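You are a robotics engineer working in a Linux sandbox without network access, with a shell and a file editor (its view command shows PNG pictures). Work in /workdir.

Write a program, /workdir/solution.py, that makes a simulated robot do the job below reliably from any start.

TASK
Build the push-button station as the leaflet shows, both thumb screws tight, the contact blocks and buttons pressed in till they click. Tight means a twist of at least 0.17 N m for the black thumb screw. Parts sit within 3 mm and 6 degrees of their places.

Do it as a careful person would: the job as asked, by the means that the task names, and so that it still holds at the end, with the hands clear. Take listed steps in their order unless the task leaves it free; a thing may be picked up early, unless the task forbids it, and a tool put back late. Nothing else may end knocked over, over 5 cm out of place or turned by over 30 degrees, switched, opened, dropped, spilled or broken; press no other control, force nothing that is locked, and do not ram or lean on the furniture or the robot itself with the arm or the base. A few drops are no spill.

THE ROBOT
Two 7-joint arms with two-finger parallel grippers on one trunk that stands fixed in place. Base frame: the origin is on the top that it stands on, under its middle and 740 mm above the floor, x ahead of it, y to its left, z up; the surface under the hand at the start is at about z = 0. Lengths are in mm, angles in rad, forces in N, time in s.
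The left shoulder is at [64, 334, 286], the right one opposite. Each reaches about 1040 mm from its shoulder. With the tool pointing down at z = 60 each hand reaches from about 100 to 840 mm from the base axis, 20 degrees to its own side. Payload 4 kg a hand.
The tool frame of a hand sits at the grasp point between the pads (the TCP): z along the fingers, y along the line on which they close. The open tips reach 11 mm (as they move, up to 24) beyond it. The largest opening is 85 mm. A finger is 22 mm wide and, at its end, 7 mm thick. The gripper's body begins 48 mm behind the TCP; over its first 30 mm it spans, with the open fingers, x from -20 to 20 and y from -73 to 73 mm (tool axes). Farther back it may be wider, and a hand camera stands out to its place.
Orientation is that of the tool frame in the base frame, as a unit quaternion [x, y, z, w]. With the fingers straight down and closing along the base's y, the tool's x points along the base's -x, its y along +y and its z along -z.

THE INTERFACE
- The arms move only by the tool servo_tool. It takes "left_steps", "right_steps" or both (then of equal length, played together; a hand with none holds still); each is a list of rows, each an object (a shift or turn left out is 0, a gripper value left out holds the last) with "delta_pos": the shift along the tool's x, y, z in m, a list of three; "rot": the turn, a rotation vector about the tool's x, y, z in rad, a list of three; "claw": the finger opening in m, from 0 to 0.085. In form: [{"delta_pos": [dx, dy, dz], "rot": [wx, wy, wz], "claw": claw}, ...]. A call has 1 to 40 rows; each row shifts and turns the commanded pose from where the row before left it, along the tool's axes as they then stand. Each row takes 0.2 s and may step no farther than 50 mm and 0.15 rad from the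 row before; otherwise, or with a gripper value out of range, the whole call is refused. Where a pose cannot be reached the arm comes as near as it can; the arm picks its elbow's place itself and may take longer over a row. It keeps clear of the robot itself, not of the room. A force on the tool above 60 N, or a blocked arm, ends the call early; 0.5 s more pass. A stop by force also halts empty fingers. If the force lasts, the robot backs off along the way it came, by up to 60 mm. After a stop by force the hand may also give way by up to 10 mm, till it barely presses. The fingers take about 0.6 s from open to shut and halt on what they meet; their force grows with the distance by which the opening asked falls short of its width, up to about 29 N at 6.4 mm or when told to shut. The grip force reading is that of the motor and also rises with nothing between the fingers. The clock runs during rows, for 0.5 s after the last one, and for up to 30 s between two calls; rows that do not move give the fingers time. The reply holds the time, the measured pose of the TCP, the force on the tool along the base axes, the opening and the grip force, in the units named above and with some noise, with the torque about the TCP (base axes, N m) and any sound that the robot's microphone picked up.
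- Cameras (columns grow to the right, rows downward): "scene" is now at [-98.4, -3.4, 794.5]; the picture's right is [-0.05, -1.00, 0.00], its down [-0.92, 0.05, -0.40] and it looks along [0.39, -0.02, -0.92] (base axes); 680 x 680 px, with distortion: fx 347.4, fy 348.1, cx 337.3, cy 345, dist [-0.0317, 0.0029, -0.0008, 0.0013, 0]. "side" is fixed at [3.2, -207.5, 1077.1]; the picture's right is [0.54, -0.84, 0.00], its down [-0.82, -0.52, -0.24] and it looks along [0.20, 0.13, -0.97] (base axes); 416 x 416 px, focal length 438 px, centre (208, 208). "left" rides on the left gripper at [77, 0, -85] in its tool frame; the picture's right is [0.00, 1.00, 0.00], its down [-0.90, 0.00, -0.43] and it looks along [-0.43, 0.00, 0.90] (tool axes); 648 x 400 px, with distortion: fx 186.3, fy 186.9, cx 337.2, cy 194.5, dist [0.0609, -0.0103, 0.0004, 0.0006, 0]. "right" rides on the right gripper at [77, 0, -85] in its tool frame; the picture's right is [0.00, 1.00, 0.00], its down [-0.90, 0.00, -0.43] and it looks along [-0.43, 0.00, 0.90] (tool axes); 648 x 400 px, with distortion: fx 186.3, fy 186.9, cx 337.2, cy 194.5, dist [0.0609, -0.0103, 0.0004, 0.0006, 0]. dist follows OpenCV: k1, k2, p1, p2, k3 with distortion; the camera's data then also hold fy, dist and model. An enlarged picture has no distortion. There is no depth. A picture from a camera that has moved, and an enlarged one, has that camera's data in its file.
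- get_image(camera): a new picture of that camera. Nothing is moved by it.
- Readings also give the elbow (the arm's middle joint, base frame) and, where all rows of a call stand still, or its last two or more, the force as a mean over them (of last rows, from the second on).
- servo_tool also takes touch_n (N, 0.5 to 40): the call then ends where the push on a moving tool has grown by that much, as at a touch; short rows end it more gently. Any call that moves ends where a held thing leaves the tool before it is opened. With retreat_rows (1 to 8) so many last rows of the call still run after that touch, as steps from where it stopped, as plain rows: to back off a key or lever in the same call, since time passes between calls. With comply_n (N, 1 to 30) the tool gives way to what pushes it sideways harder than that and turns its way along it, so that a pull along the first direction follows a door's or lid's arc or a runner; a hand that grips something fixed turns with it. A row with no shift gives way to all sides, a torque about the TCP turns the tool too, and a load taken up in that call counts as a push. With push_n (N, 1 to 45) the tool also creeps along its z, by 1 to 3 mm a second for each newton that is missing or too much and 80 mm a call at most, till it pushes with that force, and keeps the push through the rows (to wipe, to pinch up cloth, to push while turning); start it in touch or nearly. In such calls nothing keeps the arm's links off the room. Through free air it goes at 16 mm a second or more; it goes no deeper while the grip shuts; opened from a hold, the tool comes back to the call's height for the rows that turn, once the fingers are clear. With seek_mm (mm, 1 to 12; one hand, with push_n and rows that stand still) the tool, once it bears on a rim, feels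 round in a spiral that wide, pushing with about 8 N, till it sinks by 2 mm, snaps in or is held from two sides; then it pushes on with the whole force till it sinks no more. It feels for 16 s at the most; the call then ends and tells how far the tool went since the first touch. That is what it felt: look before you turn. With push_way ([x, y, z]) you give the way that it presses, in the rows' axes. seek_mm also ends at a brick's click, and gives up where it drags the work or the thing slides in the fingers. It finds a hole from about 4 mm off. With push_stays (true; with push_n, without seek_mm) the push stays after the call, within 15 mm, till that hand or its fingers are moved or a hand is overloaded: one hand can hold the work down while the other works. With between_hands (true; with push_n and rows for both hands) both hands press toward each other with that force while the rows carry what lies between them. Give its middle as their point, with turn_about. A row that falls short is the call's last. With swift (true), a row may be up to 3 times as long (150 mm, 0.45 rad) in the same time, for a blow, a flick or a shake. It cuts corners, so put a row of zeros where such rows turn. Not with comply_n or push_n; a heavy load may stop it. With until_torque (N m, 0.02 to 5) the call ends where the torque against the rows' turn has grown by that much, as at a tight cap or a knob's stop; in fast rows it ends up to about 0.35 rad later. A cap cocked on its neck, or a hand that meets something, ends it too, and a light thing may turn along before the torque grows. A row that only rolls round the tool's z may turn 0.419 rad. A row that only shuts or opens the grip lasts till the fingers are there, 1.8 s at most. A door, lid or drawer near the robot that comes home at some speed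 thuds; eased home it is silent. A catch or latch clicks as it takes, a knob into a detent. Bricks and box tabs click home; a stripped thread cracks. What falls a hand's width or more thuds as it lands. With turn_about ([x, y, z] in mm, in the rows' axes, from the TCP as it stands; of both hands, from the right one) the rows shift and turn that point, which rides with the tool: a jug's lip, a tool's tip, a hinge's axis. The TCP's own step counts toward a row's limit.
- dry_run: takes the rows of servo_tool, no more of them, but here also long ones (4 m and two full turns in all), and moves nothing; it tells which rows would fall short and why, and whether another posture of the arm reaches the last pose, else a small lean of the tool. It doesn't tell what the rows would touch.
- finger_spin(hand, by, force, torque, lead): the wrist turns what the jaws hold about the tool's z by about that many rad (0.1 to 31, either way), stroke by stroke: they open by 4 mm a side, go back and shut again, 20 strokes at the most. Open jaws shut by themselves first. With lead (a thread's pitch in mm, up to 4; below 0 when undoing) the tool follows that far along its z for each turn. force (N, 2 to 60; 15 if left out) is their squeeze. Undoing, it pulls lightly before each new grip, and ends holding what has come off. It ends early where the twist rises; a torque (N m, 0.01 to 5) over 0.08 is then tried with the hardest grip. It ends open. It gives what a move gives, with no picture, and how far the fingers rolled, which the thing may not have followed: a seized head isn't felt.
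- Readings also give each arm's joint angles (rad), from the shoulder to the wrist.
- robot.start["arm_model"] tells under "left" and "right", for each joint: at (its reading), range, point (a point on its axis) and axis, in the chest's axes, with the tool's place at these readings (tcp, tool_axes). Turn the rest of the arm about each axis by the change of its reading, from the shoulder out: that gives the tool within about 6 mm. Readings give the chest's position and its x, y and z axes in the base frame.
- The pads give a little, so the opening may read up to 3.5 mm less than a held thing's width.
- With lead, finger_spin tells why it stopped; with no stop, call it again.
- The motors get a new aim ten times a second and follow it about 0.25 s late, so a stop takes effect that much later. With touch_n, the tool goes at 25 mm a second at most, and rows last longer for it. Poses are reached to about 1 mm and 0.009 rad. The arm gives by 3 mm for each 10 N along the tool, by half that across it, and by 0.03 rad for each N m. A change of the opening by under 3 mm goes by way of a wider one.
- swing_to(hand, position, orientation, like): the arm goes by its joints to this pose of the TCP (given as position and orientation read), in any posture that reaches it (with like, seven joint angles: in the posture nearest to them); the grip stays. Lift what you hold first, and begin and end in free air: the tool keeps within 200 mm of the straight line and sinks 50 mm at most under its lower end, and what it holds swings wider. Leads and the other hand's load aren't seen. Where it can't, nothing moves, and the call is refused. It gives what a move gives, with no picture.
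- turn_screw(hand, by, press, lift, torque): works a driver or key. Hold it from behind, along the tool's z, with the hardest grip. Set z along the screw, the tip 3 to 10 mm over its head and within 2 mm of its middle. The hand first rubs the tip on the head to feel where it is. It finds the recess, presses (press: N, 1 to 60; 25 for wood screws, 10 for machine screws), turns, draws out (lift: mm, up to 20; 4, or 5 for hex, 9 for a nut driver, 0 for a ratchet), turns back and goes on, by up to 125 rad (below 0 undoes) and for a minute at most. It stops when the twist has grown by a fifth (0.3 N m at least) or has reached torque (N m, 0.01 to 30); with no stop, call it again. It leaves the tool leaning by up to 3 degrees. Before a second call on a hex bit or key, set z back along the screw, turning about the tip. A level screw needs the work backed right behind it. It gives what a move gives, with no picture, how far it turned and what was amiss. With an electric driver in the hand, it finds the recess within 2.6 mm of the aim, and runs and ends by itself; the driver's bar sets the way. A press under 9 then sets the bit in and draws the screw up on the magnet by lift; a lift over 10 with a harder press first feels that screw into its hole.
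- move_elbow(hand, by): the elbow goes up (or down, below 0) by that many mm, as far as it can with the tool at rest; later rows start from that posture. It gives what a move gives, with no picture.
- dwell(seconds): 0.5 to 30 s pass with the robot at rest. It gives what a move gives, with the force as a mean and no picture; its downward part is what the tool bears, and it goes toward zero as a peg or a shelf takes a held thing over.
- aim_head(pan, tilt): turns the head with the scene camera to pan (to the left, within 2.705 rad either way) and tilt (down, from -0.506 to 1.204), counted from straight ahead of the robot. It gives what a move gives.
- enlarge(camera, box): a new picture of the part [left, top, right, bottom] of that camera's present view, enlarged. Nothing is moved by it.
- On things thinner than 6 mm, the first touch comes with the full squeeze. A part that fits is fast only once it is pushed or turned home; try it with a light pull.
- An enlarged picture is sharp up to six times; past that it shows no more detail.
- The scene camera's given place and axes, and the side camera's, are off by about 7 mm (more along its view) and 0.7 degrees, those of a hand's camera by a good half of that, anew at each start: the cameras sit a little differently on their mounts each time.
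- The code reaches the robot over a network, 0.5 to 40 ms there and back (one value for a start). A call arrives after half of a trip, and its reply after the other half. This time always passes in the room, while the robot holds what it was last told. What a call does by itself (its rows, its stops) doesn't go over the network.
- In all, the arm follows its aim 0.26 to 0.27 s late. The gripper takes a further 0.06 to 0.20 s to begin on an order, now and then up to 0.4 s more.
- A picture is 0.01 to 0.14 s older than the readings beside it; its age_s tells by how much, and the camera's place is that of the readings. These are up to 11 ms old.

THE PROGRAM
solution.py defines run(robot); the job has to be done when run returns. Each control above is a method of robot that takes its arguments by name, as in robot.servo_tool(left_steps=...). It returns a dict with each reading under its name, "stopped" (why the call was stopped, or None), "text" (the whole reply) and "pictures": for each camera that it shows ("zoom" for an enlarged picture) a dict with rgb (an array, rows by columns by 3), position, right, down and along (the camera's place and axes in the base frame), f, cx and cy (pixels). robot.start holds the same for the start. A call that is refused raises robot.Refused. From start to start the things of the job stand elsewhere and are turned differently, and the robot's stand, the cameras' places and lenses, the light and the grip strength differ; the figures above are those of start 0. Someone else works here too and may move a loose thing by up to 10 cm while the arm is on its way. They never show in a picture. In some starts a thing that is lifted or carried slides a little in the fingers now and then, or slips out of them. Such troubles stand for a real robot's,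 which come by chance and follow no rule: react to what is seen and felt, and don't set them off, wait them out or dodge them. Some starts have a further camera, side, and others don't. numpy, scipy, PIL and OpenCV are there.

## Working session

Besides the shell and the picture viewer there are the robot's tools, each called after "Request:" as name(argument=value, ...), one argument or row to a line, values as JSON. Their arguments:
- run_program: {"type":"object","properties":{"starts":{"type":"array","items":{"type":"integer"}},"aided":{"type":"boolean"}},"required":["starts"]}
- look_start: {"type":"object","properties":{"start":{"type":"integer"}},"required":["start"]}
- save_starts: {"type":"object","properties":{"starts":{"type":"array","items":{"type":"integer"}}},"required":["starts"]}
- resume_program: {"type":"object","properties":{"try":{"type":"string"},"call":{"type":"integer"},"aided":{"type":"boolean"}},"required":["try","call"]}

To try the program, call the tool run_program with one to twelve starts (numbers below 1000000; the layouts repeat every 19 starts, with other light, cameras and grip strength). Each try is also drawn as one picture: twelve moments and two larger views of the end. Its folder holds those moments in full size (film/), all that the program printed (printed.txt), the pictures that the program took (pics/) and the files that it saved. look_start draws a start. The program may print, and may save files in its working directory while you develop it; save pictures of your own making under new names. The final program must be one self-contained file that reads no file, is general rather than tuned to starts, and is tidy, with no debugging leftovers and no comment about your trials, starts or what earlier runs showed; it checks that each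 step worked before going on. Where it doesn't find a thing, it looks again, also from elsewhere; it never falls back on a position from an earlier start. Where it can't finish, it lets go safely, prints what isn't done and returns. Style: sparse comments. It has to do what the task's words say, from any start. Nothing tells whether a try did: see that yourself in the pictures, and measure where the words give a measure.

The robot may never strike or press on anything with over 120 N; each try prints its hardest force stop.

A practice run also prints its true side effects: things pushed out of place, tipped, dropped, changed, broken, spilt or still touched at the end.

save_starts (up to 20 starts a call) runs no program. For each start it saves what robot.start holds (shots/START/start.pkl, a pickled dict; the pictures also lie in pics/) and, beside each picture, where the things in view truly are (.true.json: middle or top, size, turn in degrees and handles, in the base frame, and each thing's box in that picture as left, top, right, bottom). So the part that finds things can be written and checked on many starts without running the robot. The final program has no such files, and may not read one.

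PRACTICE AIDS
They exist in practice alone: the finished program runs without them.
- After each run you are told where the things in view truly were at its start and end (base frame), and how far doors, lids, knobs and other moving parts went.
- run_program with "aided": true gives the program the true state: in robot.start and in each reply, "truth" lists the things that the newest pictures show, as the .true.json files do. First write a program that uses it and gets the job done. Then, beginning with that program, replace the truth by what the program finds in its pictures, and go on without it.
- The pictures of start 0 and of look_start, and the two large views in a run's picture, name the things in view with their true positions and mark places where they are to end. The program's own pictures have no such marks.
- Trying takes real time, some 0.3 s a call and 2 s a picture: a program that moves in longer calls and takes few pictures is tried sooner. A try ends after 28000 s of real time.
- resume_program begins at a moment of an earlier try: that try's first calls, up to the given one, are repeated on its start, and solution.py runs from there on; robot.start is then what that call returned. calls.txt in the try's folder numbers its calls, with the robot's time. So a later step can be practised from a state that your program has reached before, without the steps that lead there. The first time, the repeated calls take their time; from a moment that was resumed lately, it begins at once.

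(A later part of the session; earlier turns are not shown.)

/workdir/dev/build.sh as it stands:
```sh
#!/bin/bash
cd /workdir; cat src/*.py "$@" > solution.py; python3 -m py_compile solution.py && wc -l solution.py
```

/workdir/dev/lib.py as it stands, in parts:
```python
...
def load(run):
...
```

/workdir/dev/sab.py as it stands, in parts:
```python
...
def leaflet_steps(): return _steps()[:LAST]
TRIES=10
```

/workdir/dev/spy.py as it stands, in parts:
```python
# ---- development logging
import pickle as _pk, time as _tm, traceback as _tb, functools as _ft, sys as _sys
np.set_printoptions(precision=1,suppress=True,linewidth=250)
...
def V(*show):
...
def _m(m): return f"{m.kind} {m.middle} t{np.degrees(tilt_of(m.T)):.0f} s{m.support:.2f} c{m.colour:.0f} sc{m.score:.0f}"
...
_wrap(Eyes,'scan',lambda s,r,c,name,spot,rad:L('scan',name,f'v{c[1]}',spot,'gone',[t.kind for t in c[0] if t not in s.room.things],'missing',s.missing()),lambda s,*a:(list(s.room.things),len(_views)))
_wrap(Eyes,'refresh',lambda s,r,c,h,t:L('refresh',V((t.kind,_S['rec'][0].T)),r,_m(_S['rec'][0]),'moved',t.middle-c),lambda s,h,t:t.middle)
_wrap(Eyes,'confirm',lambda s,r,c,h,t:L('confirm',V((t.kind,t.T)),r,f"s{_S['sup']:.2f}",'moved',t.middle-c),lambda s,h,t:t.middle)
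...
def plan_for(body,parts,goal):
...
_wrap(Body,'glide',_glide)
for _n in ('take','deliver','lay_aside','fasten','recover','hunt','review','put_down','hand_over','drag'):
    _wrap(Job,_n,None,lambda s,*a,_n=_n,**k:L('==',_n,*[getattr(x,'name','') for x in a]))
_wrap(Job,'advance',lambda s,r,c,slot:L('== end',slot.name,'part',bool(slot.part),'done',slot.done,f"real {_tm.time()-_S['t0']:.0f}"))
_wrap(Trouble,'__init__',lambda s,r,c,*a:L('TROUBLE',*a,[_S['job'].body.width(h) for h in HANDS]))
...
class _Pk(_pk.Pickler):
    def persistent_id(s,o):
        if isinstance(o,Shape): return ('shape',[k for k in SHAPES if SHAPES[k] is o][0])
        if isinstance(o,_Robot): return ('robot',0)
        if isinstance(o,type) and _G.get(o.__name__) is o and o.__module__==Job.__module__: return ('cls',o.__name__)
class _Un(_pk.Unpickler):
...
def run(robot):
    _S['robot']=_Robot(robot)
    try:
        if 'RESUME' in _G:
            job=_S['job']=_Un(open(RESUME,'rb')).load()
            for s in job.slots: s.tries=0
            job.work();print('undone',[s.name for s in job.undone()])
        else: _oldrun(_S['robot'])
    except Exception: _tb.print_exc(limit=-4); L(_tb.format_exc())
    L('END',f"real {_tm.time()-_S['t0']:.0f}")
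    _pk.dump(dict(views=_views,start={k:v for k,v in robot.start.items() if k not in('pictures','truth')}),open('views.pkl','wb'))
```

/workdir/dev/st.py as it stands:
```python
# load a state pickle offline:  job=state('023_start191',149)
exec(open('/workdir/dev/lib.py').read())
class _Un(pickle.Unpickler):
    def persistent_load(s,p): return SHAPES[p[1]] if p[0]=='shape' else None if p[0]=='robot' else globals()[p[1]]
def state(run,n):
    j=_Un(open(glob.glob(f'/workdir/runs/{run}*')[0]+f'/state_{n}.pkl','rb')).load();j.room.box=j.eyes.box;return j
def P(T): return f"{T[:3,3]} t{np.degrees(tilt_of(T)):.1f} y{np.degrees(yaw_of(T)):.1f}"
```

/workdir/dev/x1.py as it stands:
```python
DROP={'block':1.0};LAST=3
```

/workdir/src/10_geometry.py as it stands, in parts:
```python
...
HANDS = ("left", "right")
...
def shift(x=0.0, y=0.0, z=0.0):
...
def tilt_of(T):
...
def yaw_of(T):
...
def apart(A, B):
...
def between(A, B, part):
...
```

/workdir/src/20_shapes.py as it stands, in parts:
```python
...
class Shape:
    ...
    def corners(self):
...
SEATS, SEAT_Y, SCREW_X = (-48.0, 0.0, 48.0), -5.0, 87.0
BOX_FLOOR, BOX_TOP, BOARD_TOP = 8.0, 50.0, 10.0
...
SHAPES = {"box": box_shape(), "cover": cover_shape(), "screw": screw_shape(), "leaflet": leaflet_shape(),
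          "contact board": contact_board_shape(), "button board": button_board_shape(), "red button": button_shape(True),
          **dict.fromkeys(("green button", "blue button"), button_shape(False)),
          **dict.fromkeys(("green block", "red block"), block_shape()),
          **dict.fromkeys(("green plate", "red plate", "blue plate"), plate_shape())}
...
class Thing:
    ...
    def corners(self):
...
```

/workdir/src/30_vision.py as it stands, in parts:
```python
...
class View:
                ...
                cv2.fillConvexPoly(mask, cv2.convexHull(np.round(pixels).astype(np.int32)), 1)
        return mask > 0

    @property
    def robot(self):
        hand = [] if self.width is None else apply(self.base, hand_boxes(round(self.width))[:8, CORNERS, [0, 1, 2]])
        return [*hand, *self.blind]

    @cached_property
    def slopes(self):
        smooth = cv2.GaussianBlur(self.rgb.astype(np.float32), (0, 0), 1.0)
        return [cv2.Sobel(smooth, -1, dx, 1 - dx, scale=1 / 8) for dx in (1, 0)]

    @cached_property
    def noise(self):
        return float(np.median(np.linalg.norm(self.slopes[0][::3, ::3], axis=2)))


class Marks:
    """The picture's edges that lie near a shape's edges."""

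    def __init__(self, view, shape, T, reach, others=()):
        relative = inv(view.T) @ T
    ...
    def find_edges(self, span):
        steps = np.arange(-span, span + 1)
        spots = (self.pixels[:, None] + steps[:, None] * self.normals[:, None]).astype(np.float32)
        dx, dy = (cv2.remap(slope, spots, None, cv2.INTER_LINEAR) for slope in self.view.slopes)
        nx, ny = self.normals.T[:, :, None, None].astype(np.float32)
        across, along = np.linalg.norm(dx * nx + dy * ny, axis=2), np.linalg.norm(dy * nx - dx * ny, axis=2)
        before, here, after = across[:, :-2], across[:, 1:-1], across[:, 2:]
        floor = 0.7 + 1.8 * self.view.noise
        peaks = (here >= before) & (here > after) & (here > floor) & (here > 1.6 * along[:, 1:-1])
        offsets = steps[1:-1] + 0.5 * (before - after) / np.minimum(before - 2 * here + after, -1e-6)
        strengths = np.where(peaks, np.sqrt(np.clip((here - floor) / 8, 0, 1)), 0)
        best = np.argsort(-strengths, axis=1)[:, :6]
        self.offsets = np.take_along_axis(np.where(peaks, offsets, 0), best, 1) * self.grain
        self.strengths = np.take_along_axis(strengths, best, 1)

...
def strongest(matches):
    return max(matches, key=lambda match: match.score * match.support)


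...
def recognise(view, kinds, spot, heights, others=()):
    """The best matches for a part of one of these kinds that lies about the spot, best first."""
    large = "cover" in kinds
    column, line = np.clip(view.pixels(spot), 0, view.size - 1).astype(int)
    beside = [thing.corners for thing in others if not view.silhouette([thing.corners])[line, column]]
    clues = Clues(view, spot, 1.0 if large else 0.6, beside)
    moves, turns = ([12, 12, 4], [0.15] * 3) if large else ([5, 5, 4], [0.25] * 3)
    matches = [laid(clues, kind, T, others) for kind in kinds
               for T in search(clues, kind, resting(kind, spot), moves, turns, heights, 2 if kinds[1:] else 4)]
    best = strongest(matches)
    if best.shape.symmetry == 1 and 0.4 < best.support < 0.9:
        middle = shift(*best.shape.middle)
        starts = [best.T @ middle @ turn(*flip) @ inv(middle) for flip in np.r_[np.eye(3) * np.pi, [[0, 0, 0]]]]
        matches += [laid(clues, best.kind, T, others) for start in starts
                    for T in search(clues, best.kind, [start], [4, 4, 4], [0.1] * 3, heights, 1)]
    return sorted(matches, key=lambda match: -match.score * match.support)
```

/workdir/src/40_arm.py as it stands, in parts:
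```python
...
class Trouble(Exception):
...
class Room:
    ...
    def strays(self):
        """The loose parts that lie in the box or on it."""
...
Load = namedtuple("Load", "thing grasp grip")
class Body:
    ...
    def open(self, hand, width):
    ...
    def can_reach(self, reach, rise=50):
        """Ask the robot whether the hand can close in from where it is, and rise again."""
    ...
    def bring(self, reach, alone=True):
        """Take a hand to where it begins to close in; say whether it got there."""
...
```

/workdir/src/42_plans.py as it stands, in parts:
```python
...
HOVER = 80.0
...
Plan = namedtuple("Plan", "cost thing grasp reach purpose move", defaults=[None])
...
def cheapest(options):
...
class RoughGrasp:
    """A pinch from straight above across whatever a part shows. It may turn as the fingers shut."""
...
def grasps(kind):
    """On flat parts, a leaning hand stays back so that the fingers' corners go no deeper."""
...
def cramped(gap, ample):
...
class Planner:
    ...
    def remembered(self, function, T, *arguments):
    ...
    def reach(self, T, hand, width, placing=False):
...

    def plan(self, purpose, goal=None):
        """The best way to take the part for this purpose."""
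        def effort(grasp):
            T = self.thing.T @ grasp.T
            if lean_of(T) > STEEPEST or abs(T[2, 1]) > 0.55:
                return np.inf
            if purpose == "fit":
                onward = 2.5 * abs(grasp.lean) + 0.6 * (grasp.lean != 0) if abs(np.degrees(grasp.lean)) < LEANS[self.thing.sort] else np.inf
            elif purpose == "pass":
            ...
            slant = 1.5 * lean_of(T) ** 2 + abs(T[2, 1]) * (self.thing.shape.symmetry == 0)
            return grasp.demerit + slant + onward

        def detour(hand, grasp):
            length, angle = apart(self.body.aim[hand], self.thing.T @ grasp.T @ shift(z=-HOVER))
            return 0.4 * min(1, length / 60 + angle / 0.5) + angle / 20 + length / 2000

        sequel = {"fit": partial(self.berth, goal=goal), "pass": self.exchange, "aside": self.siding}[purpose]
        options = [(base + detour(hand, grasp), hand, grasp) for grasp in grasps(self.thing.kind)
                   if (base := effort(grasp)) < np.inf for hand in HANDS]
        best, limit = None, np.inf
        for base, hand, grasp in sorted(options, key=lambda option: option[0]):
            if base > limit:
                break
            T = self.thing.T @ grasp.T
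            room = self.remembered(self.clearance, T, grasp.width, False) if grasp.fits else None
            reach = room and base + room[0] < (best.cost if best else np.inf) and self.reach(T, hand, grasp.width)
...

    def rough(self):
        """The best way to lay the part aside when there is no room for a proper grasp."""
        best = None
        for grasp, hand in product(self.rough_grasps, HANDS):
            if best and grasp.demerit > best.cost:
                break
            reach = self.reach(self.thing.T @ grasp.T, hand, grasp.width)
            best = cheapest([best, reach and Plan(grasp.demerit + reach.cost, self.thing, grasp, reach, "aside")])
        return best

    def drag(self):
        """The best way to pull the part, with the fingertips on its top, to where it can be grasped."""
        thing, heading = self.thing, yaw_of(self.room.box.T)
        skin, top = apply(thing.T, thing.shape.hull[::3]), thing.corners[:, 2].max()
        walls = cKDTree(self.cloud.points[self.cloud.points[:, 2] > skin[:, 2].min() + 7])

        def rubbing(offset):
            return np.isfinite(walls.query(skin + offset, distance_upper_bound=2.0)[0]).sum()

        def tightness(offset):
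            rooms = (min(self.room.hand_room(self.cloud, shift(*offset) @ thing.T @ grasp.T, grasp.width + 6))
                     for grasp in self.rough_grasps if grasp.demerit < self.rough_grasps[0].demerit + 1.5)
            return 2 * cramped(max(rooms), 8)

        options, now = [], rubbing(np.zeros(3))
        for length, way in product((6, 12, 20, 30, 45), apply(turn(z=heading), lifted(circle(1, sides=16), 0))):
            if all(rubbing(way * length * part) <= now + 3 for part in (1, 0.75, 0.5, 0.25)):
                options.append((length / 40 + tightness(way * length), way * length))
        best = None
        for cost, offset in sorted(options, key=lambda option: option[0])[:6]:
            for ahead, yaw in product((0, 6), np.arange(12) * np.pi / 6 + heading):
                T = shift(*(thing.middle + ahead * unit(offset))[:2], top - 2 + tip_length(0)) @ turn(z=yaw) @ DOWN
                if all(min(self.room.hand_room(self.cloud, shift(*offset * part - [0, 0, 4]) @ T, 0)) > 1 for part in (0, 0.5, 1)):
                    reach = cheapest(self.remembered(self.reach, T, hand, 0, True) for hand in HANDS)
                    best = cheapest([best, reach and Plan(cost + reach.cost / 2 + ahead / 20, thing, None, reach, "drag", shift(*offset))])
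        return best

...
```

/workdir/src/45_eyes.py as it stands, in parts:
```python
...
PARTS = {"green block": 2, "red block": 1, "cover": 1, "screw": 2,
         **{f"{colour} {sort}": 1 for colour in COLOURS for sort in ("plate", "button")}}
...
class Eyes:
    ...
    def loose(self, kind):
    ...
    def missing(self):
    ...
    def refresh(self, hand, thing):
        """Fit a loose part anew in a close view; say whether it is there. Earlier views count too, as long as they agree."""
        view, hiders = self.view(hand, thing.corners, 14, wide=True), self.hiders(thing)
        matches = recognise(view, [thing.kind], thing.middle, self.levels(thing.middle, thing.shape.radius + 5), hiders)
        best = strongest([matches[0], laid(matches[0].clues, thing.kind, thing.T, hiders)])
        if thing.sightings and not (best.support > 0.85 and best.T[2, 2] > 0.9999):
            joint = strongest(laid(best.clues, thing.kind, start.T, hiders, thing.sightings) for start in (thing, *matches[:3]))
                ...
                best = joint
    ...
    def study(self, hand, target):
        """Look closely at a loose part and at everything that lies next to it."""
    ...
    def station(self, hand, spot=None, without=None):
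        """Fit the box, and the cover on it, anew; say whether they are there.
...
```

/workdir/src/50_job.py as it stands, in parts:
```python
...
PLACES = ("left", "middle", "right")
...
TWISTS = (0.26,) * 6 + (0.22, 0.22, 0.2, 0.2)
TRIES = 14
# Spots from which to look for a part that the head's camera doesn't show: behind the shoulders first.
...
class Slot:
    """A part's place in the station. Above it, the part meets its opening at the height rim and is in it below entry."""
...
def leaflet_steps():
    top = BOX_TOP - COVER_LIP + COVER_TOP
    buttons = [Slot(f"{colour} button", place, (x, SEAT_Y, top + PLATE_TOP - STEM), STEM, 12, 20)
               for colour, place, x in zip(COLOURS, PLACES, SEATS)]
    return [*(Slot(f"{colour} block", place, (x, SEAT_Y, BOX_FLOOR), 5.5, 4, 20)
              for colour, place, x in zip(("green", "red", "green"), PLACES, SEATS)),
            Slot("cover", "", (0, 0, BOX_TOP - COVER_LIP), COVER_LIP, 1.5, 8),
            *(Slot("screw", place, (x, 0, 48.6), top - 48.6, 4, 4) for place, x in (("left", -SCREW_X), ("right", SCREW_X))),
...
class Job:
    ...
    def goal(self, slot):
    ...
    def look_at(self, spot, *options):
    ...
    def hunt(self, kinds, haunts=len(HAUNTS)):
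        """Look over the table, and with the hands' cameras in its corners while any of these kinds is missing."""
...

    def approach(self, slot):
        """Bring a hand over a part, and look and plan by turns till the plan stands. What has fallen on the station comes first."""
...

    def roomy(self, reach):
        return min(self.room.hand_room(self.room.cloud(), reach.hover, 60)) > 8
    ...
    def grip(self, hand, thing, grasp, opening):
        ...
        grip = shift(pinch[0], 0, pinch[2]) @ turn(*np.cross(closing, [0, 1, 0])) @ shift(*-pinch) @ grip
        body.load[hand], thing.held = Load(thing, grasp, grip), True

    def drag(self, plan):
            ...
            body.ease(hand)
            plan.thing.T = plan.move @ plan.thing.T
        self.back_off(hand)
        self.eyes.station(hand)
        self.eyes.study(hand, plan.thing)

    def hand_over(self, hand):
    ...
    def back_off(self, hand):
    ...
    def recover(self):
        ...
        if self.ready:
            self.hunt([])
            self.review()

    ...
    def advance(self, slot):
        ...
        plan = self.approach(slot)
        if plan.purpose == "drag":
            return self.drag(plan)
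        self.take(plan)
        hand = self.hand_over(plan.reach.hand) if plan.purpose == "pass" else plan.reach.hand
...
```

View /workdir/dev/out.png

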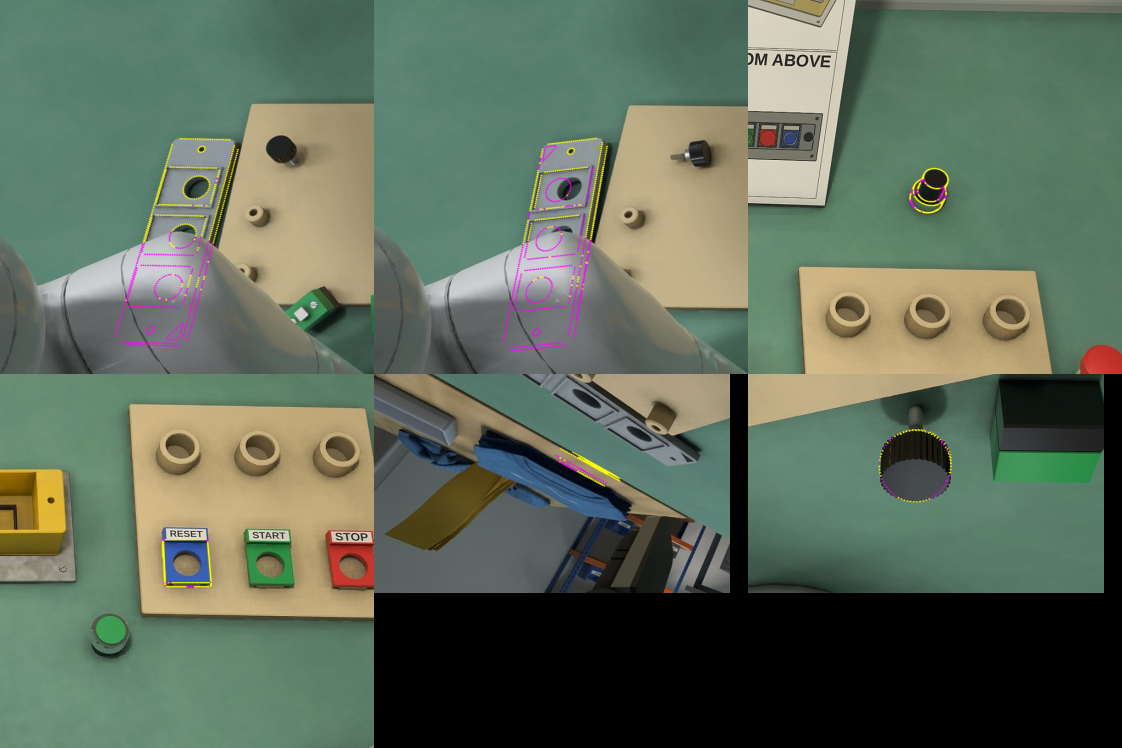

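```bash
cd /workdir && python - <<'EOF'
p='src/30_vision.py';s=open(p).read()
s=s.replace("key=lambda match: match.score * match.support)","key=lambda match: match.score * match.support ** 0.5)")
s=s.replace("key=lambda match: -match.score * match.support)","key=lambda match: -match.score * match.support ** 0.5)")
open(p,'w').write(s)
p='src/45_eyes.py';s=open(p).read()
s=s.replace('''        """Fit a loose part anew in a close view; say whether it is there. Earlier views count too, as long as they agree."""
        view, hiders = self.view(hand, thing.corners, 14, wide=True), self.hiders(thing)
''','''        """Fit a loose part anew in a close view, and in earlier ones while they agree. Say False if it has gone."""
        view, hiders = self.view(hand, thing.corners, 14, wide=True), self.hiders(thing)
        if Marks(view, thing.shape, thing.T, 1, hiders).share < 0.35:
            return True
''')
open(p,'w').write(s)
p='src/42_plans.py';s=open(p).read()
s=s.replace('''        def detour(hand, grasp):
            length, angle = apart(self.body.aim[hand], self.thing.T @ grasp.T @ shift(z=-HOVER))
            return 0.4 * min(1, length / 60 + angle / 0.5) + angle / 20 + length / 2000

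''','')
s=s.replace("[(base + detour(hand, grasp), hand, grasp)","[(base + self.detour(hand, self.thing.T @ grasp.T), hand, grasp)")
s=s.replace('''    def plan(self, purpose, goal=None):''','''    def detour(self, hand, T):
        length, angle = apart(self.body.aim[hand], T @ shift(z=-HOVER))
        return 0.4 * min(1, length / 60 + angle / 0.5) + angle / 20 + length / 2000

    def plan(self, purpose, goal=None):''')
s=s.replace('''            reach = self.reach(self.thing.T @ grasp.T, hand, grasp.width)
            best = cheapest([best, reach and Plan(grasp.demerit + reach.cost, self.thing, grasp, reach, "aside")])''','''            reach = self.reach(self.thing.T @ grasp.T, hand, grasp.width)
            if reach:
                best = cheapest([best, Plan(grasp.demerit + reach.cost + self.detour(hand, reach.T), self.thing, grasp, reach, "aside")])''')
s=s.replace('''                    reach = cheapest(self.remembered(self.reach, T, hand, 0, True) for hand in HANDS)
                    best = cheapest([best, reach and Plan(cost + reach.cost / 2 + ahead / 20, thing, None, reach, "drag", shift(*offset))])''','''                    for reach in filter(None, (self.remembered(self.reach, T, hand, 0, True) for hand in HANDS)):
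                        total = cost + reach.cost / 2 + ahead / 20 + self.detour(reach.hand, T)
                        best = cheapest([best, Plan(total, thing, None, reach, "drag", shift(*offset))])''')
s=s.replace('''                     for grasp in self.rough_grasps if grasp.demerit < self.rough_grasps[0].demerit + 1.5)
''','''                     for grasp in grips)
''')
s=s.replace('''        def rubbing(offset):
            return np.isfinite(walls''','''        grips = [grasp for grasp in self.rough_grasps if grasp.yaw < heading + 3.1 and grasp.aside == 0 and grasp.height == 0]

        def rubbing(offset):
            return np.isfinite(walls''').replace('''[:, 2].min() + 7])

        grips''','''[:, 2].min() + 7])
        grips''')
s=s.replace("grips = [grasp for grasp in self.rough_grasps if grasp.yaw < heading + 3.1 and grasp.aside == 0 and grasp.height == 0]",
"grips = [RoughGrasp(thing, heading + yaw, 0, 0) for yaw in np.arange(18) * np.pi / 18]")
s=s.replace('''    @cached_property
    def rough_grasps(self):
        half = np.ptp(self.thing.corners[:, 2]) / 2
        options = (RoughGrasp(self.thing, *place) for place in product(
            np.arange(36) * np.pi / 18 + yaw_of(self.room.box.T), (0, -6, 6), (max(-4, 2 - half), 0, half / 4)))
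        return sorted((grasp for grasp in options if grasp.width < 62), key=lambda grasp: grasp.demerit)

    def rough(self):
        """The best way to lay the part aside when there is no room for a proper grasp."""
        best = None
        for grasp, hand in product(self.rough_grasps, HANDS):
            if best and grasp.demerit > best.cost:
                break
''','''    def rough(self):
        """The best way to lay the part aside when there is no room for a proper grasp."""
        best, half = None, np.ptp(self.thing.corners[:, 2]) / 2
        options = [RoughGrasp(self.thing, yaw_of(self.room.box.T) + yaw, aside, height) for yaw, aside, height
                   in product(np.arange(36) * np.pi / 18, (0, -6, 6), (max(-4, 2 - half), 0, half / 4))]
        for grasp, hand in product(sorted(options, key=lambda grasp: grasp.demerit), HANDS):
            if grasp.width > 62 or best and grasp.demerit > best.cost:
                continue
''')
s=s.replace("                     for grasp in grips)\n","                     for grasp in grips if grasp.width < 62)\n").replace("cramped(max(rooms), 8)","cramped(max(rooms, default=0), 8)")
open(p,'w').write(s)
p='src/50_job.py';s=open(p).read()
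a=s.index('    def approach(');b=s.index('    def roomy(')
s=s[:a]+'''    def examine(self, thing):
        """Look at a part from two opposite sides, along the box."""
        for heading in yaw_of(self.eyes.box.T) + np.array([0, np.pi]):
            if thing in self.room.things:
                self.eyes.study(self.look_at(thing.middle, HANDS, 100, heading), thing)

    def approach(self, slot):
        """Bring a hand over a part, and look and plan by turns till the plan stands. What lies on the station comes first."""
        body, studied, examined = self.body, [], []
        for looks in range(12):
            if slot.kind in self.eyes.missing() and not (looks and self.eyes.loose(slot.kind)):
                self.hunt([slot.kind])
            parts = self.room.strays()[:1] or self.eyes.loose(slot.kind)
            if not parts:
                raise Trouble(f"no {slot.kind} can be found")
            unsure = self.room.strays() and len(parts[0].sightings) < 2 and parts[0] not in examined
            plan = not unsure and plan_for(body, parts, self.goal(slot) if parts[0].kind == slot.kind else None)
            if not plan:
                if parts[0] in examined:
                    break
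                examined.append(parts[0])
                self.examine(parts[0])
                continue
            length, angle = apart(body.aim[plan.reach.hand], plan.reach.hover)
            if studied[-1:] != [plan.thing] or length > 25 or angle > 0.3:
                if not body.bring(plan.reach):
                    continue
                body.open(plan.reach.hand, max(plan.reach.opening, 60) if self.roomy(plan.reach) else plan.reach.opening)
                if studied.count(plan.thing) < 3:
                    studied.append(plan.thing)
                    self.eyes.study(plan.reach.hand, plan.thing)
                    continue
            if body.can_reach(plan.reach):
                return plan
        self.room.barred.clear()
        raise Trouble(f"there is no way to take the {slot.kind}")

'''+s[b:]
s=s.replace('''        body.load[hand], thing.held = Load(thing, grasp, grip), True
''','''        body.load[hand], thing.held, thing.sightings = Load(thing, grasp, grip), True, []
''')
s=s.replace('''            plan.thing.T = plan.move @ plan.thing.T
        self.back_off(hand)
        self.eyes.station(hand)
        self.eyes.study(hand, plan.thing)
''','''            plan.thing.T = between(np.eye(4), plan.move, 0.6) @ plan.thing.T
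        plan.thing.sightings = []
        self.back_off(hand)
        self.eyes.station(hand)
''')
s=s.replace('''    return [*(Slot(f"{colour} block", place, (x, SEAT_Y, BOX_FLOOR), 5.5, 4, 20)
              for colour, place, x in zip(("green", "red", "green"), PLACES, SEATS)),
''','''    return [blocks[0], blocks[2], blocks[1],
''').replace('''    buttons = [Slot(''','''    blocks = [Slot(f"{colour} block", place, (x, SEAT_Y, BOX_FLOOR), 5.5, 4, 20)
              for colour, place, x in zip(("green", "red", "green"), PLACES, SEATS)]
    buttons = [Slot(''')
s=s.replace("            self.hunt([])\n","            self.hunt(list(PARTS))\n")
s=s.replace('''        if plan.purpose == "drag":
            return self.drag(plan)
''','''        if plan.purpose == "drag":
            return self.drag(plan)
''')
s=s.replace("TRIES = 14","TRIES = 20")
open(p,'w').write(s)
p='dev/spy.py';s=open(p).read()
s=s.replace("""V((t.kind,_S['rec'][0].T)),r,_m(_S['rec'][0]),'moved',t.middle-c),""","""V((t.kind,t.T if r else _S['rec'][0].T)),r,_m(_S['rec'][0]),'moved',t.middle-c,f't{np.degrees(tilt_of(t.T)):.0f} n{len(t.sightings)}'),""")
s=s.replace("'hand_over','drag')","'hand_over','drag','examine')")
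s=s.replace("        if isinstance(o,_Robot): return ('robot',0)","        if isinstance(o,_Robot): return ('robot',0)\n        if isinstance(o,Clues): return ('robot',0)")
open(p,'w').write(s)
EOF
sed -i 's/^TRIES=10/TRIES=14/' dev/sab.py; sed -i 's/^TRIES=7/TRIES=12/' dev/spy.py; python dev/t5.py; python dev/t10.py; ls start0/pics; python - <<'EOF'
import json
print(json.load(open('/workdir/start0/pics/000_scene.json')).keys())
EOF
```

```text
0 5.168580055236816 ('drag', np.float64(1.1840205964943167), 'left', '[-49.87  -7.66  65.12] t0.0 y-90.0', array([-49.87,  -7.66,  25.17]), None, array([27.72, 11.48,  0.  ]))
8 4.899314880371094 ('drag', np.float64(0.930263112175566), 'left', '[-41.87  -7.66  65.12] t0.0 y-90.0', array([-41.87,  -7.66,  25.17]), None, array([18.48,  7.65,  0.  ]))
15 2.674387216567993 ('aside', np.float64(5.727616213376237), 'left', '[-35.78  -7.66  51.52] t0.0 y-90.0', array([-34.87,  -7.66,  25.17]), (np.float64(44.08740900137536), np.float64(50.08740900137536)), False)
25 2.1870334148406982 ('aside', np.float64(3.275565267747264), 'left', '[-26.04  -7.66  42.42] t0.0 y-90.0', array([-24.87,  -7.66,  25.17]), (np.float64(48.154789329466865), np.float64(57.154789329466865)), False)
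026_start207 | 48:[-18   1  25]t59 s0.92 n1 | 53:[-17   1  25]t58 s0.93 n2
026_start207 | 86:[ 0  3 28]t89 s0.82 n1 | 88:[ 0  2 26]t89 s0.96 n2
026_start207 | 152:[51  4 26]t90 s0.94 n1 | 154:[51  4 26]t90 s0.93 n2 | 157:[51  4 26]t90 s0.92 n3 | 159:[51  4 26]t90 s0.93 n3 | 162:[51  4 26]t90 s0.94 n3
026_start196 | 57:[-35  -3  26]t118 s0.76 n1 | 59:[-46  -4  25]t85 s0.56 n2 | 61:[-40  -4  26]t94 s0.88 n3 | 63:[-39  -4  26]t94 s0.94 n3 | 65:[-39  -4  26]t94 s0.92 n3 | 67:[-39  -4  26]t94 s0.88 n3
026_start196 | 52:[-49  -4  24]t96 s0.79 n1 | 54:[-45  -4  23]t113 s0.94 n2
026_start196 | 106:[25  3 27]t125 s0.91 n1 | 108:[26  2 29]t123 s0.78 n2 | 110:[26  2 29]t124 s0.81 n3 | 115:[25  2 29]t124 s0.75 n3 | 117:[26  2 29]t124 s0.76 n3 | 119:[26  2 29]t124 s0.81 n3
026_start202 | 46:[-28  -6  24]t116 s0.93 n1 | 48:[-28  -5  25]t116 s0.87 n2 | 50:[-28  -5  25]t116 s0.84 n3 | 52:[-28  -5  25]t116 s0.81 n3
026_start202 | 81:[20 -6 23]t70 s0.62 n1 | 83:[20 -5 25]t67 s0.78 n2 | 88:[20 -5 24]t67 s0.76 n3
026_start202 | 95:[24 -3 28]t91 s0.62 n1 | 97:[20 -6 25]t68 s0.77 n2
026_start202 | 102:[ 319 -296   11]t87 s0.92 n1 | 104:[ 319 -296   11]t88 s0.83 n2 | 106:[ 319 -296   11]t88 s0.90 n3 | 108:[ 319 -296   11]t89 s0.85 n3 | 112:[ 319 -296   12]t89 s0.89 n3
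026_start202 | 104:[ 319 -296   11]t89 s0.87 n1 | 106:[ 319 -296   11]t88 s0.88 n2
000_left.json
000_left.png
000_right.json
000_right.png
000_scene.json
000_scene.png
000_side.json
000_side.png
dict_keys(['position', 'right', 'down', 'along', 'f', 'cx', 'cy', 'fy', 'dist', 'model', 'age_s'])
```

```bash
cd /workdir && sed -i 's/j.room.box=j.eyes.box;return j/j.room.box=j.eyes.box\n    for t in j.room.things: t.sightings=[]\n    return j/' dev/st.py && sed -i 's/            for s in job.slots: s.tries=0/            for s in job.slots: s.tries=0\n            for t in job.room.things: t.sightings=[]/' dev/spy.py && dev/build.sh dev/spy.py dev/x1.py dev/sab.py && python -c "import solution" && cat dev/leaf.py | head -20; ls v pics | head -40
```

```text
2500 solution.py
import pickle, numpy as np, cv2, json,os,sys
sys.path.insert(0,'dev')
from base0 import *
ims=[]
for s in sorted(map(int,os.listdir('shots'))):
    d=pickle.load(open(f'shots/{s}/start.pkl','rb'))
    c=d['pictures']['scene']
    T={t['name']:t for t in json.load(open(f'shots/{s}/pics/000_scene.true.json'))['things']}
    L=T['button station leaflet']
    a=np.radians(L['yaw']); u=np.array([np.cos(a),np.sin(a),0]); v=np.array([-np.sin(a),np.cos(a),0])
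    P=np.array(L['centre'])+u*100+v*(-55)+np.array([0,0,-70])
    x,y=proj(c,P).astype(int)
    im=cv2.resize(c['rgb'][y-22:y+18,x-45:x+45,::-1],None,fx=3.5,fy=3.5,interpolation=cv2.INTER_CUBIC)
    cv2.putText(im,str(s),(5,20),0,0.6,(0,0,255),2)
    ims.append(im)
    if s>18: print(s,s%19,list(d['pictures']),T['station box']['centre'],T['station box']['yaw'],T['red contact block']['centre'] if 'red contact block' in T else None,c['f'],d['pictures']['left']['f'],d['left_position'])
while len(ims)%5: ims.append(np.zeros_like(ims[0]))
cv2.imwrite('v/a.png',np.vstack([np.hstack(ims[i:i+5]) for i in range(0,len(ims),5)]))
pics:

v:
a.png
b.png
m0.txt
mont0.png
mont1.png
r0.png
r1.png
```

Request:
run_program(
  starts=[207,196,197,198,200,202],
)

```text
start 207: the program ran to its end; ended at 840 s after 500 calls; force stops 0; side effects: none; picture: runs/027_start207/film.png
truly, at the start (base frame, mm): station box middle [265.0, -104.0, 25.0], turned 99.0 degrees; station cover middle [371.0, 235.0, 15.0], turned -95.0 degrees; green legend plate middle [225.0, -348.0, 22.0], turned -93.0 degrees; red legend plate middle [222.0, -415.0, 22.0], turned -93.0 degrees; blue legend plate middle [228.0, -280.0, 22.0], turned -93.0 degrees; green contact block middle [217.0, 302.0, 17.0], turned -99.0 degrees; red contact block middle [123.0, -239.0, 17.0], turned -3.0 degrees; green contact block middle [123.0, -169.0, 17.0], turned -91.0 degrees; black thumb screw middle [266.0, 68.0, 26.0], turned 6.0 degrees; black thumb screw middle [386.0, -45.0, 16.0], turned 176.0 degrees; green push button middle [363.0, -513.0, 17.0], turned -151.0 degrees; red push button middle [160.0, -61.0, 25.0], turned -171.0 degrees; blue push button middle [140.0, -455.0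, 17.0], turned 57.0 degrees; button station leaflet middle [556.0, -91.0, 133.0], turned -92.0 degrees; button board middle [279.0, -350.0, 16.0], turned -93.0 degrees; contact board middle [269.0, 150.0, 13.0], turned -90.0 degrees
truly, at the end (base frame, mm): station box middle [265.0, -105.0, 25.0], turned 99.0 degrees; station cover middle [371.0, 235.0, 15.0], turned -95.0 degrees; green legend plate middle [225.0, -348.0, 22.0], turned -93.0 degrees; red legend plate middle [222.0, -415.0, 22.0], turned -93.0 degrees; blue legend plate middle [228.0, -280.0, 22.0], turned -93.0 degrees; green contact block middle [278.0, -152.0, 25.0], turned -81.0 degrees; red contact block middle [270.0, -104.0, 25.0], turned 99.0 degrees; green contact block middle [263.0, -57.0, 25.0], turned 99.0 degrees; black thumb screw middle [266.0, 68.0, 26.0], turned 6.0 degrees; black thumb screw middle [386.0, -45.0, 16.0], turned 176.0 degrees; green push button middle [363.0, -513.0, 17.0], turned -151.0 degrees; red push button middle [160.0, -61.0, 25.0], turned -171.0 degrees; blue push button middle [140.0, -455.0, 17.0], turned 57.0 degrees
93 ['left green block'] advance: Trouble('dropped on purpose')
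218 ['right green block'] advance: Trouble('dropped on purpose')
441 ['middle red block'] advance: Trouble('dropped on purpose')
The station is built.

start 196: the program ran to its end; ended at 806 s after 519 calls; force stops 0; side effects: none; picture: runs/027_start196/film.png
truly, at the start (base frame, mm): station box middle [311.0, -11.0, 25.0], turned -92.0 degrees; station cover middle [344.0, 420.0, 13.0], turned 120.0 degrees; green legend plate middle [250.0, -250.0, 22.0], turned -92.0 degrees; red legend plate middle [248.0, -318.0, 22.0], turned -92.0 degrees; blue legend plate middle [253.0, -182.0, 22.0], turned -92.0 degrees; green contact block middle [171.0, -18.0, 17.0], turned 153.0 degrees; red contact block middle [211.0, 96.0, 17.0], turned -65.0 degrees; green contact block middle [417.0, 209.0, 27.0], turned -66.0 degrees; black thumb screw middle [193.0, 224.0, 16.0], turned 177.0 degrees; black thumb screw middle [399.0, 97.0, 16.0], turned 31.0 degrees; green push button middle [395.0, -345.0, 27.0], turned -7.0 degrees; red push button middle [147.0, -120.0, 25.0], turned 58.0 degrees; blue push button middle [209.0, -398.0, 17.0], turned -95.0 degrees; button station leaflet middle [577.0, 91.0, 133.0], turned -87.0 degrees; button board middle [304.0, -252.0, 16.0], turned -92.0 degrees; contact board middle [319.0, 250.0, 13.0], turned -90.0 degrees
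truly, at the end (base frame, mm): station box middle [311.0, -11.0, 25.0], turned -91.0 degrees; station cover middle [344.0, 420.0, 13.0], turned 120.0 degrees; green legend plate middle [250.0, -250.0, 22.0], turned -92.0 degrees; red legend plate middle [248.0, -318.0, 22.0], turned -92.0 degrees; blue legend plate middle [253.0, -182.0, 22.0], turned -92.0 degrees; green contact block middle [307.0, 37.0, 25.0], turned -92.0 degrees; red contact block middle [306.0, -11.0, 25.0], turned -91.0 degrees; green contact block middle [305.0, -59.0, 26.0], turned 88.0 degrees; black thumb screw middle [193.0, 224.0, 16.0], turned 177.0 degrees; black thumb screw middle [399.0, 97.0, 16.0], turned 31.0 degrees; green push button middle [395.0, -345.0, 27.0], turned -7.0 degrees; red push button middle [147.0, -120.0, 25.0], turned 58.0 degrees; blue push button middle [209.0, -398.0, 17.0], turned -95.0 degrees
93 ['left green block'] advance: Trouble('dropped on purpose')
250 ['right green block'] advance: Trouble('dropped on purpose')
440 ['middle red block'] advance: Trouble('dropped on purpose')
The station is built.

start 197: the program ran to its end; ended at 1114 s after 675 calls; force stops 0; side effects: none; picture: runs/027_start197/film.png
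truly, at the start (base frame, mm): station box middle [297.0, -8.0, 25.0], turned -90.0 degrees; station cover middle [342.0, 328.0, 17.0], turned 73.0 degrees; green legend plate middle [268.0, -281.0, 22.0], turned -86.0 degrees; red legend plate middle [273.0, -349.0, 22.0], turned -86.0 degrees; blue legend plate middle [263.0, -214.0, 22.0], turned -86.0 degrees; green contact block middle [186.0, -43.0, 17.0], turned -122.0 degrees; red contact block middle [205.0, 15.0, 17.0], turned -167.0 degrees; green contact block middle [186.0, 326.0, 17.0], turned -125.0 degrees; black thumb screw middle [253.0, 215.0, 26.0], turned 101.0 degrees; black thumb screw middle [448.0, 277.0, 16.0], turned 0.0 degrees; green push button middle [404.0, -51.0, 17.0], turned 129.0 degrees; red push button middle [381.0, -371.0, 35.0], turned -60.0 degrees; blue push button middle [328.0, -265.0, 27.0], turned 115.0 degrees; button station leaflet middle [582.0, 24.0, 133.0], turned -81.0 degrees; button board middle [321.0, -278.0, 16.0], turned -86.0 degrees; contact board middle [319.0, 250.0, 13.0], turned -90.0 degrees
truly, at the end (base frame, mm): station box middle [298.0, -5.0, 25.0], turned -90.0 degrees; station cover middle [342.0, 328.0, 17.0], turned 73.0 degrees; green legend plate middle [268.0, -281.0, 22.0], turned -86.0 degrees; red legend plate middle [273.0, -349.0, 22.0], turned -86.0 degrees; blue legend plate middle [263.0, -214.0, 22.0], turned -86.0 degrees; green contact block middle [293.0, 43.0, 25.0], turned -90.0 degrees; red contact block middle [293.0, -5.0, 25.0], turned 90.0 degrees; green contact block middle [293.0, -53.0, 25.0], turned 90.0 degrees; black thumb screw middle [253.0, 215.0, 26.0], turned 101.0 degrees; black thumb screw middle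 [448.0, 277.0, 16.0], turned 0.0 degrees; green push button middle [404.0, -51.0, 17.0], turned 129.0 degrees; red push button middle [381.0, -371.0, 35.0], turned -60.0 degrees; blue push button middle [328.0, -265.0, 27.0], turned 115.0 degrees
86 ['left green block'] advance: Trouble('dropped on purpose')
203 ['right green block'] advance: Trouble('dropped on purpose')
430 ['middle red block'] advance: Trouble('dropped on purpose')
The station is built.

start 198: the program did not end by itself; ended at 135 s after 59 calls; force stops 0; side effects: none; picture: runs/027_start198/film.png
truly, at the start (base frame, mm): station box middle [241.0, 46.0, 25.0], turned 25.0 degrees; station cover middle [381.0, 452.0, 14.0], turned 98.0 degrees; green legend plate middle [312.0, -178.0, 22.0], turned -93.0 degrees; red legend plate middle [309.0, -246.0, 22.0], turned -93.0 degrees; blue legend plate middle [316.0, -110.0, 22.0], turned -93.0 degrees; green contact block middle [270.0, 467.0, 17.0], turned -2.0 degrees; red contact block middle [159.0, 315.0, 17.0], turned -22.0 degrees; green contact block middle [441.0, 115.0, 17.0], turned -111.0 degrees; black thumb screw middle [235.0, 191.0, 26.0], turned 80.0 degrees; black thumb screw middle [296.0, 311.0, 26.0], turned -42.0 degrees; green push button middle [399.0, -13.0, 17.0], turned 50.0 degrees; red push button middle [245.0, -373.0, 25.0], turned 173.0 degrees; blue push button middle [178.0, -226.0, 17.0], turned -59.0 degrees; button board middle [366.0, -180.0, 16.0], turned -93.0 degrees; button station leaflet middle [609.0, 63.0, 133.0], turned -90.0 degrees; contact board middle [334.0, 296.0, 13.0], turned -91.0 degrees
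truly, at the end (base frame, mm): station box middle [241.0, 46.0, 25.0], turned 25.0 degrees; station cover middle [381.0, 452.0, 14.0], turned 98.0 degrees; green legend plate middle [312.0, -178.0, 22.0], turned -93.0 degrees; red legend plate middle [309.0, -246.0, 22.0], turned -93.0 degrees; blue legend plate middle [316.0, -110.0, 22.0], turned -93.0 degrees; green contact block middle [270.0, 467.0, 17.0], turned -2.0 degrees; red contact block middle [159.0, 315.0, 17.0], turned -22.0 degrees; green contact block middle [441.0, 115.0, 17.0], turned -111.0 degrees; black thumb screw middle [235.0, 191.0, 26.0], turned 80.0 degrees; black thumb screw middle [296.0, 311.0, 26.0], turned -42.0 degrees; green push button middle [399.0, -13.0, 17.0], turned 50.0 degrees; red push button middle [245.0, -373.0, 25.0], turned 173.0 degrees; blue push button middle [178.0, -226.0, 17.0], turned -59.0 degrees; button station leaflet middle [609.0, 63.0, 133.0], turned -90.0 degrees; contact board middle [334.0, 296.0, 13.0], turned -91.0 degrees; button board middle [366.0, -180.0, 16.0], turned -93.0 degrees

start 200: the program ran to its end; ended at 1161 s after 750 calls; force stops 0; side effects: none; picture: runs/027_start200/film.png
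truly, at the start (base frame, mm): station box middle [304.0, -60.0, 25.0], turned -90.0 degrees; station cover middle [407.0, 172.0, 17.0], turned 78.0 degrees; green legend plate middle [266.0, -310.0, 22.0], turned -90.0 degrees; red legend plate middle [266.0, -378.0, 22.0], turned -90.0 degrees; blue legend plate middle [266.0, -242.0, 22.0], turned -90.0 degrees; green contact block middle [395.0, -75.0, 17.0], turned 95.0 degrees; red contact block middle [287.0, 309.0, 27.0], turned 28.0 degrees; green contact block middle [193.0, 174.0, 11.0], turned -16.0 degrees; black thumb screw middle [206.0, 217.0, 16.0], turned 59.0 degrees; black thumb screw middle [178.0, 63.0, 16.0], turned -134.0 degrees; green push button middle [228.0, -441.0, 17.0], turned -154.0 degrees; red push button middle [166.0, -314.0, 25.0], turned -77.0 degrees; blue push button middle [198.0, -69.0, 17.0], turned -154.0 degrees; contact board middle [323.0, 203.0, 13.0], turned -89.0 degrees; button station leaflet middle [604.0, -79.0, 133.0], turned -89.0 degrees; button board middle [319.0, -310.0, 16.0], turned -90.0 degrees
truly, at the end (base frame, mm): station box middle [304.0, -60.0, 25.0], turned -90.0 degrees; station cover middle [407.0, 172.0, 17.0], turned 78.0 degrees; green legend plate middle [266.0, -310.0, 22.0], turned -90.0 degrees; red legend plate middle [266.0, -378.0, 22.0], turned -90.0 degrees; blue legend plate middle [266.0, -242.0, 22.0], turned -90.0 degrees; green contact block middle [299.0, -12.0, 25.0], turned -90.0 degrees; red contact block middle [299.0, -60.0, 25.0], turned 90.0 degrees; green contact block middle [299.0, -108.0, 25.0], turned 90.0 degrees; black thumb screw middle [547.0, 299.0, 9.0], turned 39.0 degrees; black thumb screw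 middle [178.0, 63.0, 16.0], turned -134.0 degrees; green push button middle [228.0, -441.0, 17.0], turned -154.0 degrees; red push button middle [166.0, -314.0, 25.0], turned -77.0 degrees; blue push button middle [198.0, -69.0, 17.0], turned -154.0 degrees
91 ['left green block'] advance: Trouble('dropped on purpose')
357 ['right green block'] advance: Trouble('dropped on purpose')
571 ['middle red block'] advance: Trouble('dropped on purpose')
610 ['middle red block'] advance: Trouble('the red block sits strangely in the fingers')
The station is built.

start 202: the program ran to its end; ended at 1020 s after 662 calls; force stops 0; side effects: none; picture: runs/027_start202/film.png
truly, at the start (base frame, mm): station box middle [335.0, -44.0, 25.0], turned -18.0 degrees; station cover middle [380.0, 226.0, 17.0], turned -84.0 degrees; green legend plate middle [244.0, -305.0, 22.0], turned -89.0 degrees; red legend plate middle [246.0, -373.0, 22.0], turned -89.0 degrees; blue legend plate middle [243.0, -237.0, 22.0], turned -89.0 degrees; green contact block middle [283.0, 257.0, 27.0], turned -8.0 degrees; red contact block middle [176.0, 139.0, 17.0], turned -22.0 degrees; green contact block middle [178.0, 193.0, 17.0], turned 13.0 degrees; black thumb screw middle [248.0, 154.0, 26.0], turned -7.0 degrees; black thumb screw middle [219.0, 346.0, 16.0], turned 123.0 degrees; green push button middle [303.0, -181.0, 17.0], turned -80.0 degrees; red push button middle [311.0, -449.0, 25.0], turned 17.0 degrees; blue push button middle [446.0, -349.0, 17.0], turned 20.0 degrees; button station leaflet middle [597.0, -12.0, 133.0], turned -95.0 degrees; contact board middle [319.0, 200.0, 13.0], turned -90.0 degrees; button board middle [298.0,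 -304.0, 16.0], turned -89.0 degrees
truly, at the end (base frame, mm): station box middle [334.0, -44.0, 25.0], turned -18.0 degrees; station cover middle [380.0, 226.0, 17.0], turned -84.0 degrees; green legend plate middle [244.0, -305.0, 22.0], turned -89.0 degrees; red legend plate middle [246.0, -373.0, 22.0], turned -89.0 degrees; blue legend plate middle [243.0, -237.0, 22.0], turned -89.0 degrees; green contact block middle [378.0, -64.0, 26.0], turned 161.0 degrees; red contact block middle [333.0, -49.0, 25.0], turned 162.0 degrees; green contact block middle [287.0, -34.0, 25.0], turned -18.0 degrees; black thumb screw middle [248.0, 154.0, 26.0], turned -7.0 degrees; black thumb screw middle [219.0, 346.0, 16.0], turned 123.0 degrees; green push button middle [303.0, -181.0, 17.0], turned -80.0 degrees; red push button middle [311.0, -449.0, 25.0], turned 17.0 degrees; blue push button middle [446.0, -349.0, 17.0], turned 20.0 degrees
87 ['left green block'] advance: Trouble('dropped on purpose')
288 ['right green block'] advance: Trouble('dropped on purpose')
487 ['middle red block'] advance: Trouble('dropped on purpose')
The station is built.
```

```bash
cd /workdir && tail -8 runs/027_start198/log.txt | cut -c1-200; cat runs/027_start198/printed.txt; tail -3 runs/027_start198/calls.txt | cut -c1-200; ls -la runs/027_start198 | head -20; free -m; dmesg 2>/dev/null | tail; cat /sys/fs/cgroup/memory.max /sys/fs/cgroup/memory.peak /sys/fs/cgroup/memory.events 2>/dev/null; grep -B6 -A3 snap runs/027_start196/log.txt | grep -E "push|seat|end" | cut -c1-160; df -h /workdir | tail -1
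```

```text
  52     99 adopt scene v28 TAKEN red block [158.7 316.1  16.7] t0 s0.94 c730 sc1671
  53     99 adopt scene v29 TAKEN screw [307.7 320.5  21.4] t58 s0.78 c384 sc490
  53     99 scan scene v25 [320. 330.   0.] gone [] missing ['red button']
  55     99 adopt scene v31 TAKEN red button [ 245.1 -373.2   24.6] t0 s0.73 c1111 sc1597
  55     99 scan scene v30 [ 320. -330.    0.] gone [] missing []
  55     99 == end left green block part False done False real 252
  55     99 == begin left green block try 2
  55     99 PLAN green block left cost 1.5/0.0 w21.9+22 lean 0 slant 0 fit at [441.1 115.6  16.6] 2.9s
57 135.2 s servo_tool
58 135.2 s enlarge
59 135.4 s enlarge
total 1440
drwxr-xr-x  4 agent agent   4096 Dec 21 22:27 .
drwxr-xr-x 64 agent agent   4096 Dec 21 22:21 ..
-rw-r--r--  1 agent agent   1121 Jan  1  1970 calls.txt
drwxr-xr-x  2 agent agent   4096 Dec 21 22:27 film
-rw-r--r--  1 agent agent 951220 Jan  1  1970 film.png
-rw-r--r--  1 agent agent   2395 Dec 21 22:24 log.txt
drwxr-xr-x  2 agent agent   4096 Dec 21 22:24 pics
-rw-r--r--  1 agent agent      0 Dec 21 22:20 printed.txt
-rw-r--r--  1 agent agent 127213 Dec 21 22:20 solution.py
-rw-r--r--  1 agent agent 180138 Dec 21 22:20 state_0.pkl
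-rw-r--r--  1 agent agent 183324 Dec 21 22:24 state_55.pkl
               total        used        free      shared  buff/cache   available
Mem:            3987         354        3572          13         288        3632
Swap:              0           0           0
 174    304 push 8  [-48.   -5.4   8.2] t0.2 y-0.1 F [-1.6  0.9  5.7] w 21.9 heard: snap
 175    306 push 1  [-48.   -5.4   8.2] t0.2 y-0.1 F [-0.7  0.1  1. ] w 21.9 
 180    310 seat v66 green block s0.93 [-47.8  -5.2   7.7] t0.0 y-0.4
 401    640 push 8  [47.8 -5.2  8.1] t0.2 y179.9 F [-1.2 -0.8  5.4] w 21.9 heard: snap
 402    642 push 1  [47.8 -5.2  8.1] t0.2 y179.9 F [-0.3 -0.1  0.8] w 21.9 
 407    646 seat v119 green block s0.93 [48.  -5.   8.5] t0.2 y179.9
 512    794 push 8  [-0.1 -5.4  8.1] t0.2 y-180.0 F [-1.1  1.4  5.6] w 21.9 heard: snap
 513    796 push 1  [-0.1 -5.3  8.1] t0.2 y-180.0 F [-0.4  0.4  1.3] w 21.9 
 518    800 seat v149 red block s0.93 [ 0.4 -5.1  8.2] t0.4 y180.0
/dev/vda        252G  4.4G   77G   6% /
```

```bash
cd /workdir && python - <<'EOF'
p='src/30_vision.py';s=open(p).read()
s=s.replace('''    @cached_property
    def slopes(self):''','''    @lru_cache(4)
    def slopes(self):''').replace("self.slopes[0]","self.slopes()[0]").replace("in self.view.slopes)","in self.view.slopes())")
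open(p,'w').write(s)
p='dev/spy.py';s=open(p).read()
s=s.replace("""'done',slot.done,f"real {_tm.time()-_S['t0']:.0f}"))""","""'done',slot.done,f"real {_tm.time()-_S['t0']:.0f} cpu {_tm.process_time():.0f} peak {_rs.getrusage(0).ru_maxrss//1024} MB"))""").replace("import pickle as _pk,","import resource as _rs, pickle as _pk,")
open(p,'w').write(s)
EOF
grep -n slopes src/*.py; cat > dev/mem.py <<'EOF'
import resource
r=lambda t:print(t,resource.getrusage(0).ru_maxrss//1024)
exec(open('/workdir/dev/st.py').read());r('import')
for k in SHAPES: SHAPES[k].aspects;r(k)
for k in PARTS: grasps(k)
r('grasps')
job=state('025_start207',138);b=job.body;r('state')
plan_for(b,b.room.strays(),job.goal(job.slots[0]));r('plan')
EOF
python dev/mem.py; for r in 207 196 197 200 202; do echo == $r; grep -E "SABOT|== (drag|take|examine|end)|TROUBLE" runs/027_start$r/log.txt | awk '{printf "%s ", ($3=="==")?$4:$3} END{print ""}'; done
```

```text
src/30_vision.py:121:    def slopes(self):
src/30_vision.py:127:        return float(np.median(np.linalg.norm(self.slopes()[0][::3, ::3], axis=2)))
src/30_vision.py:151:        dx, dy = (cv2.remap(slope, spots, None, cv2.INTER_LINEAR) for slope in self.view.slopes())
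import 94
box 120
cover 120
screw 120
leaflet 120
contact board 120
button board 120
red button 120
green button 120
blue button 120
green block 120
red block 120
green plate 120
red plate 120
blue plate 120
grasps 120
state 120
plan 120
== 207
end take SABOTAGE TROUBLE examine take end take end take SABOTAGE TROUBLE examine drag end examine drag end examine take end take end take end take SABOTAGE TROUBLE examine take end 
== 196
end take SABOTAGE TROUBLE examine take end take end take end take SABOTAGE TROUBLE examine drag end examine take end take end take end take SABOTAGE TROUBLE examine drag end examine take end 
== 197
end take SABOTAGE TROUBLE examine drag end examine take end take SABOTAGE TROUBLE examine take end take end take end take end take end take SABOTAGE TROUBLE examine drag end examine drag end examine take end take end take end take end take end 
== 200
end take SABOTAGE TROUBLE examine take end take end take end take end take end take end take SABOTAGE TROUBLE examine take end take end take end take end take end take SABOTAGE TROUBLE examine take TROUBLE take end take end take end 
== 202
end take SABOTAGE TROUBLE examine take end take end take end take end take SABOTAGE TROUBLE examine take end take end take end take end take SABOTAGE TROUBLE examine drag end examine drag end examine take end take end take end 
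```

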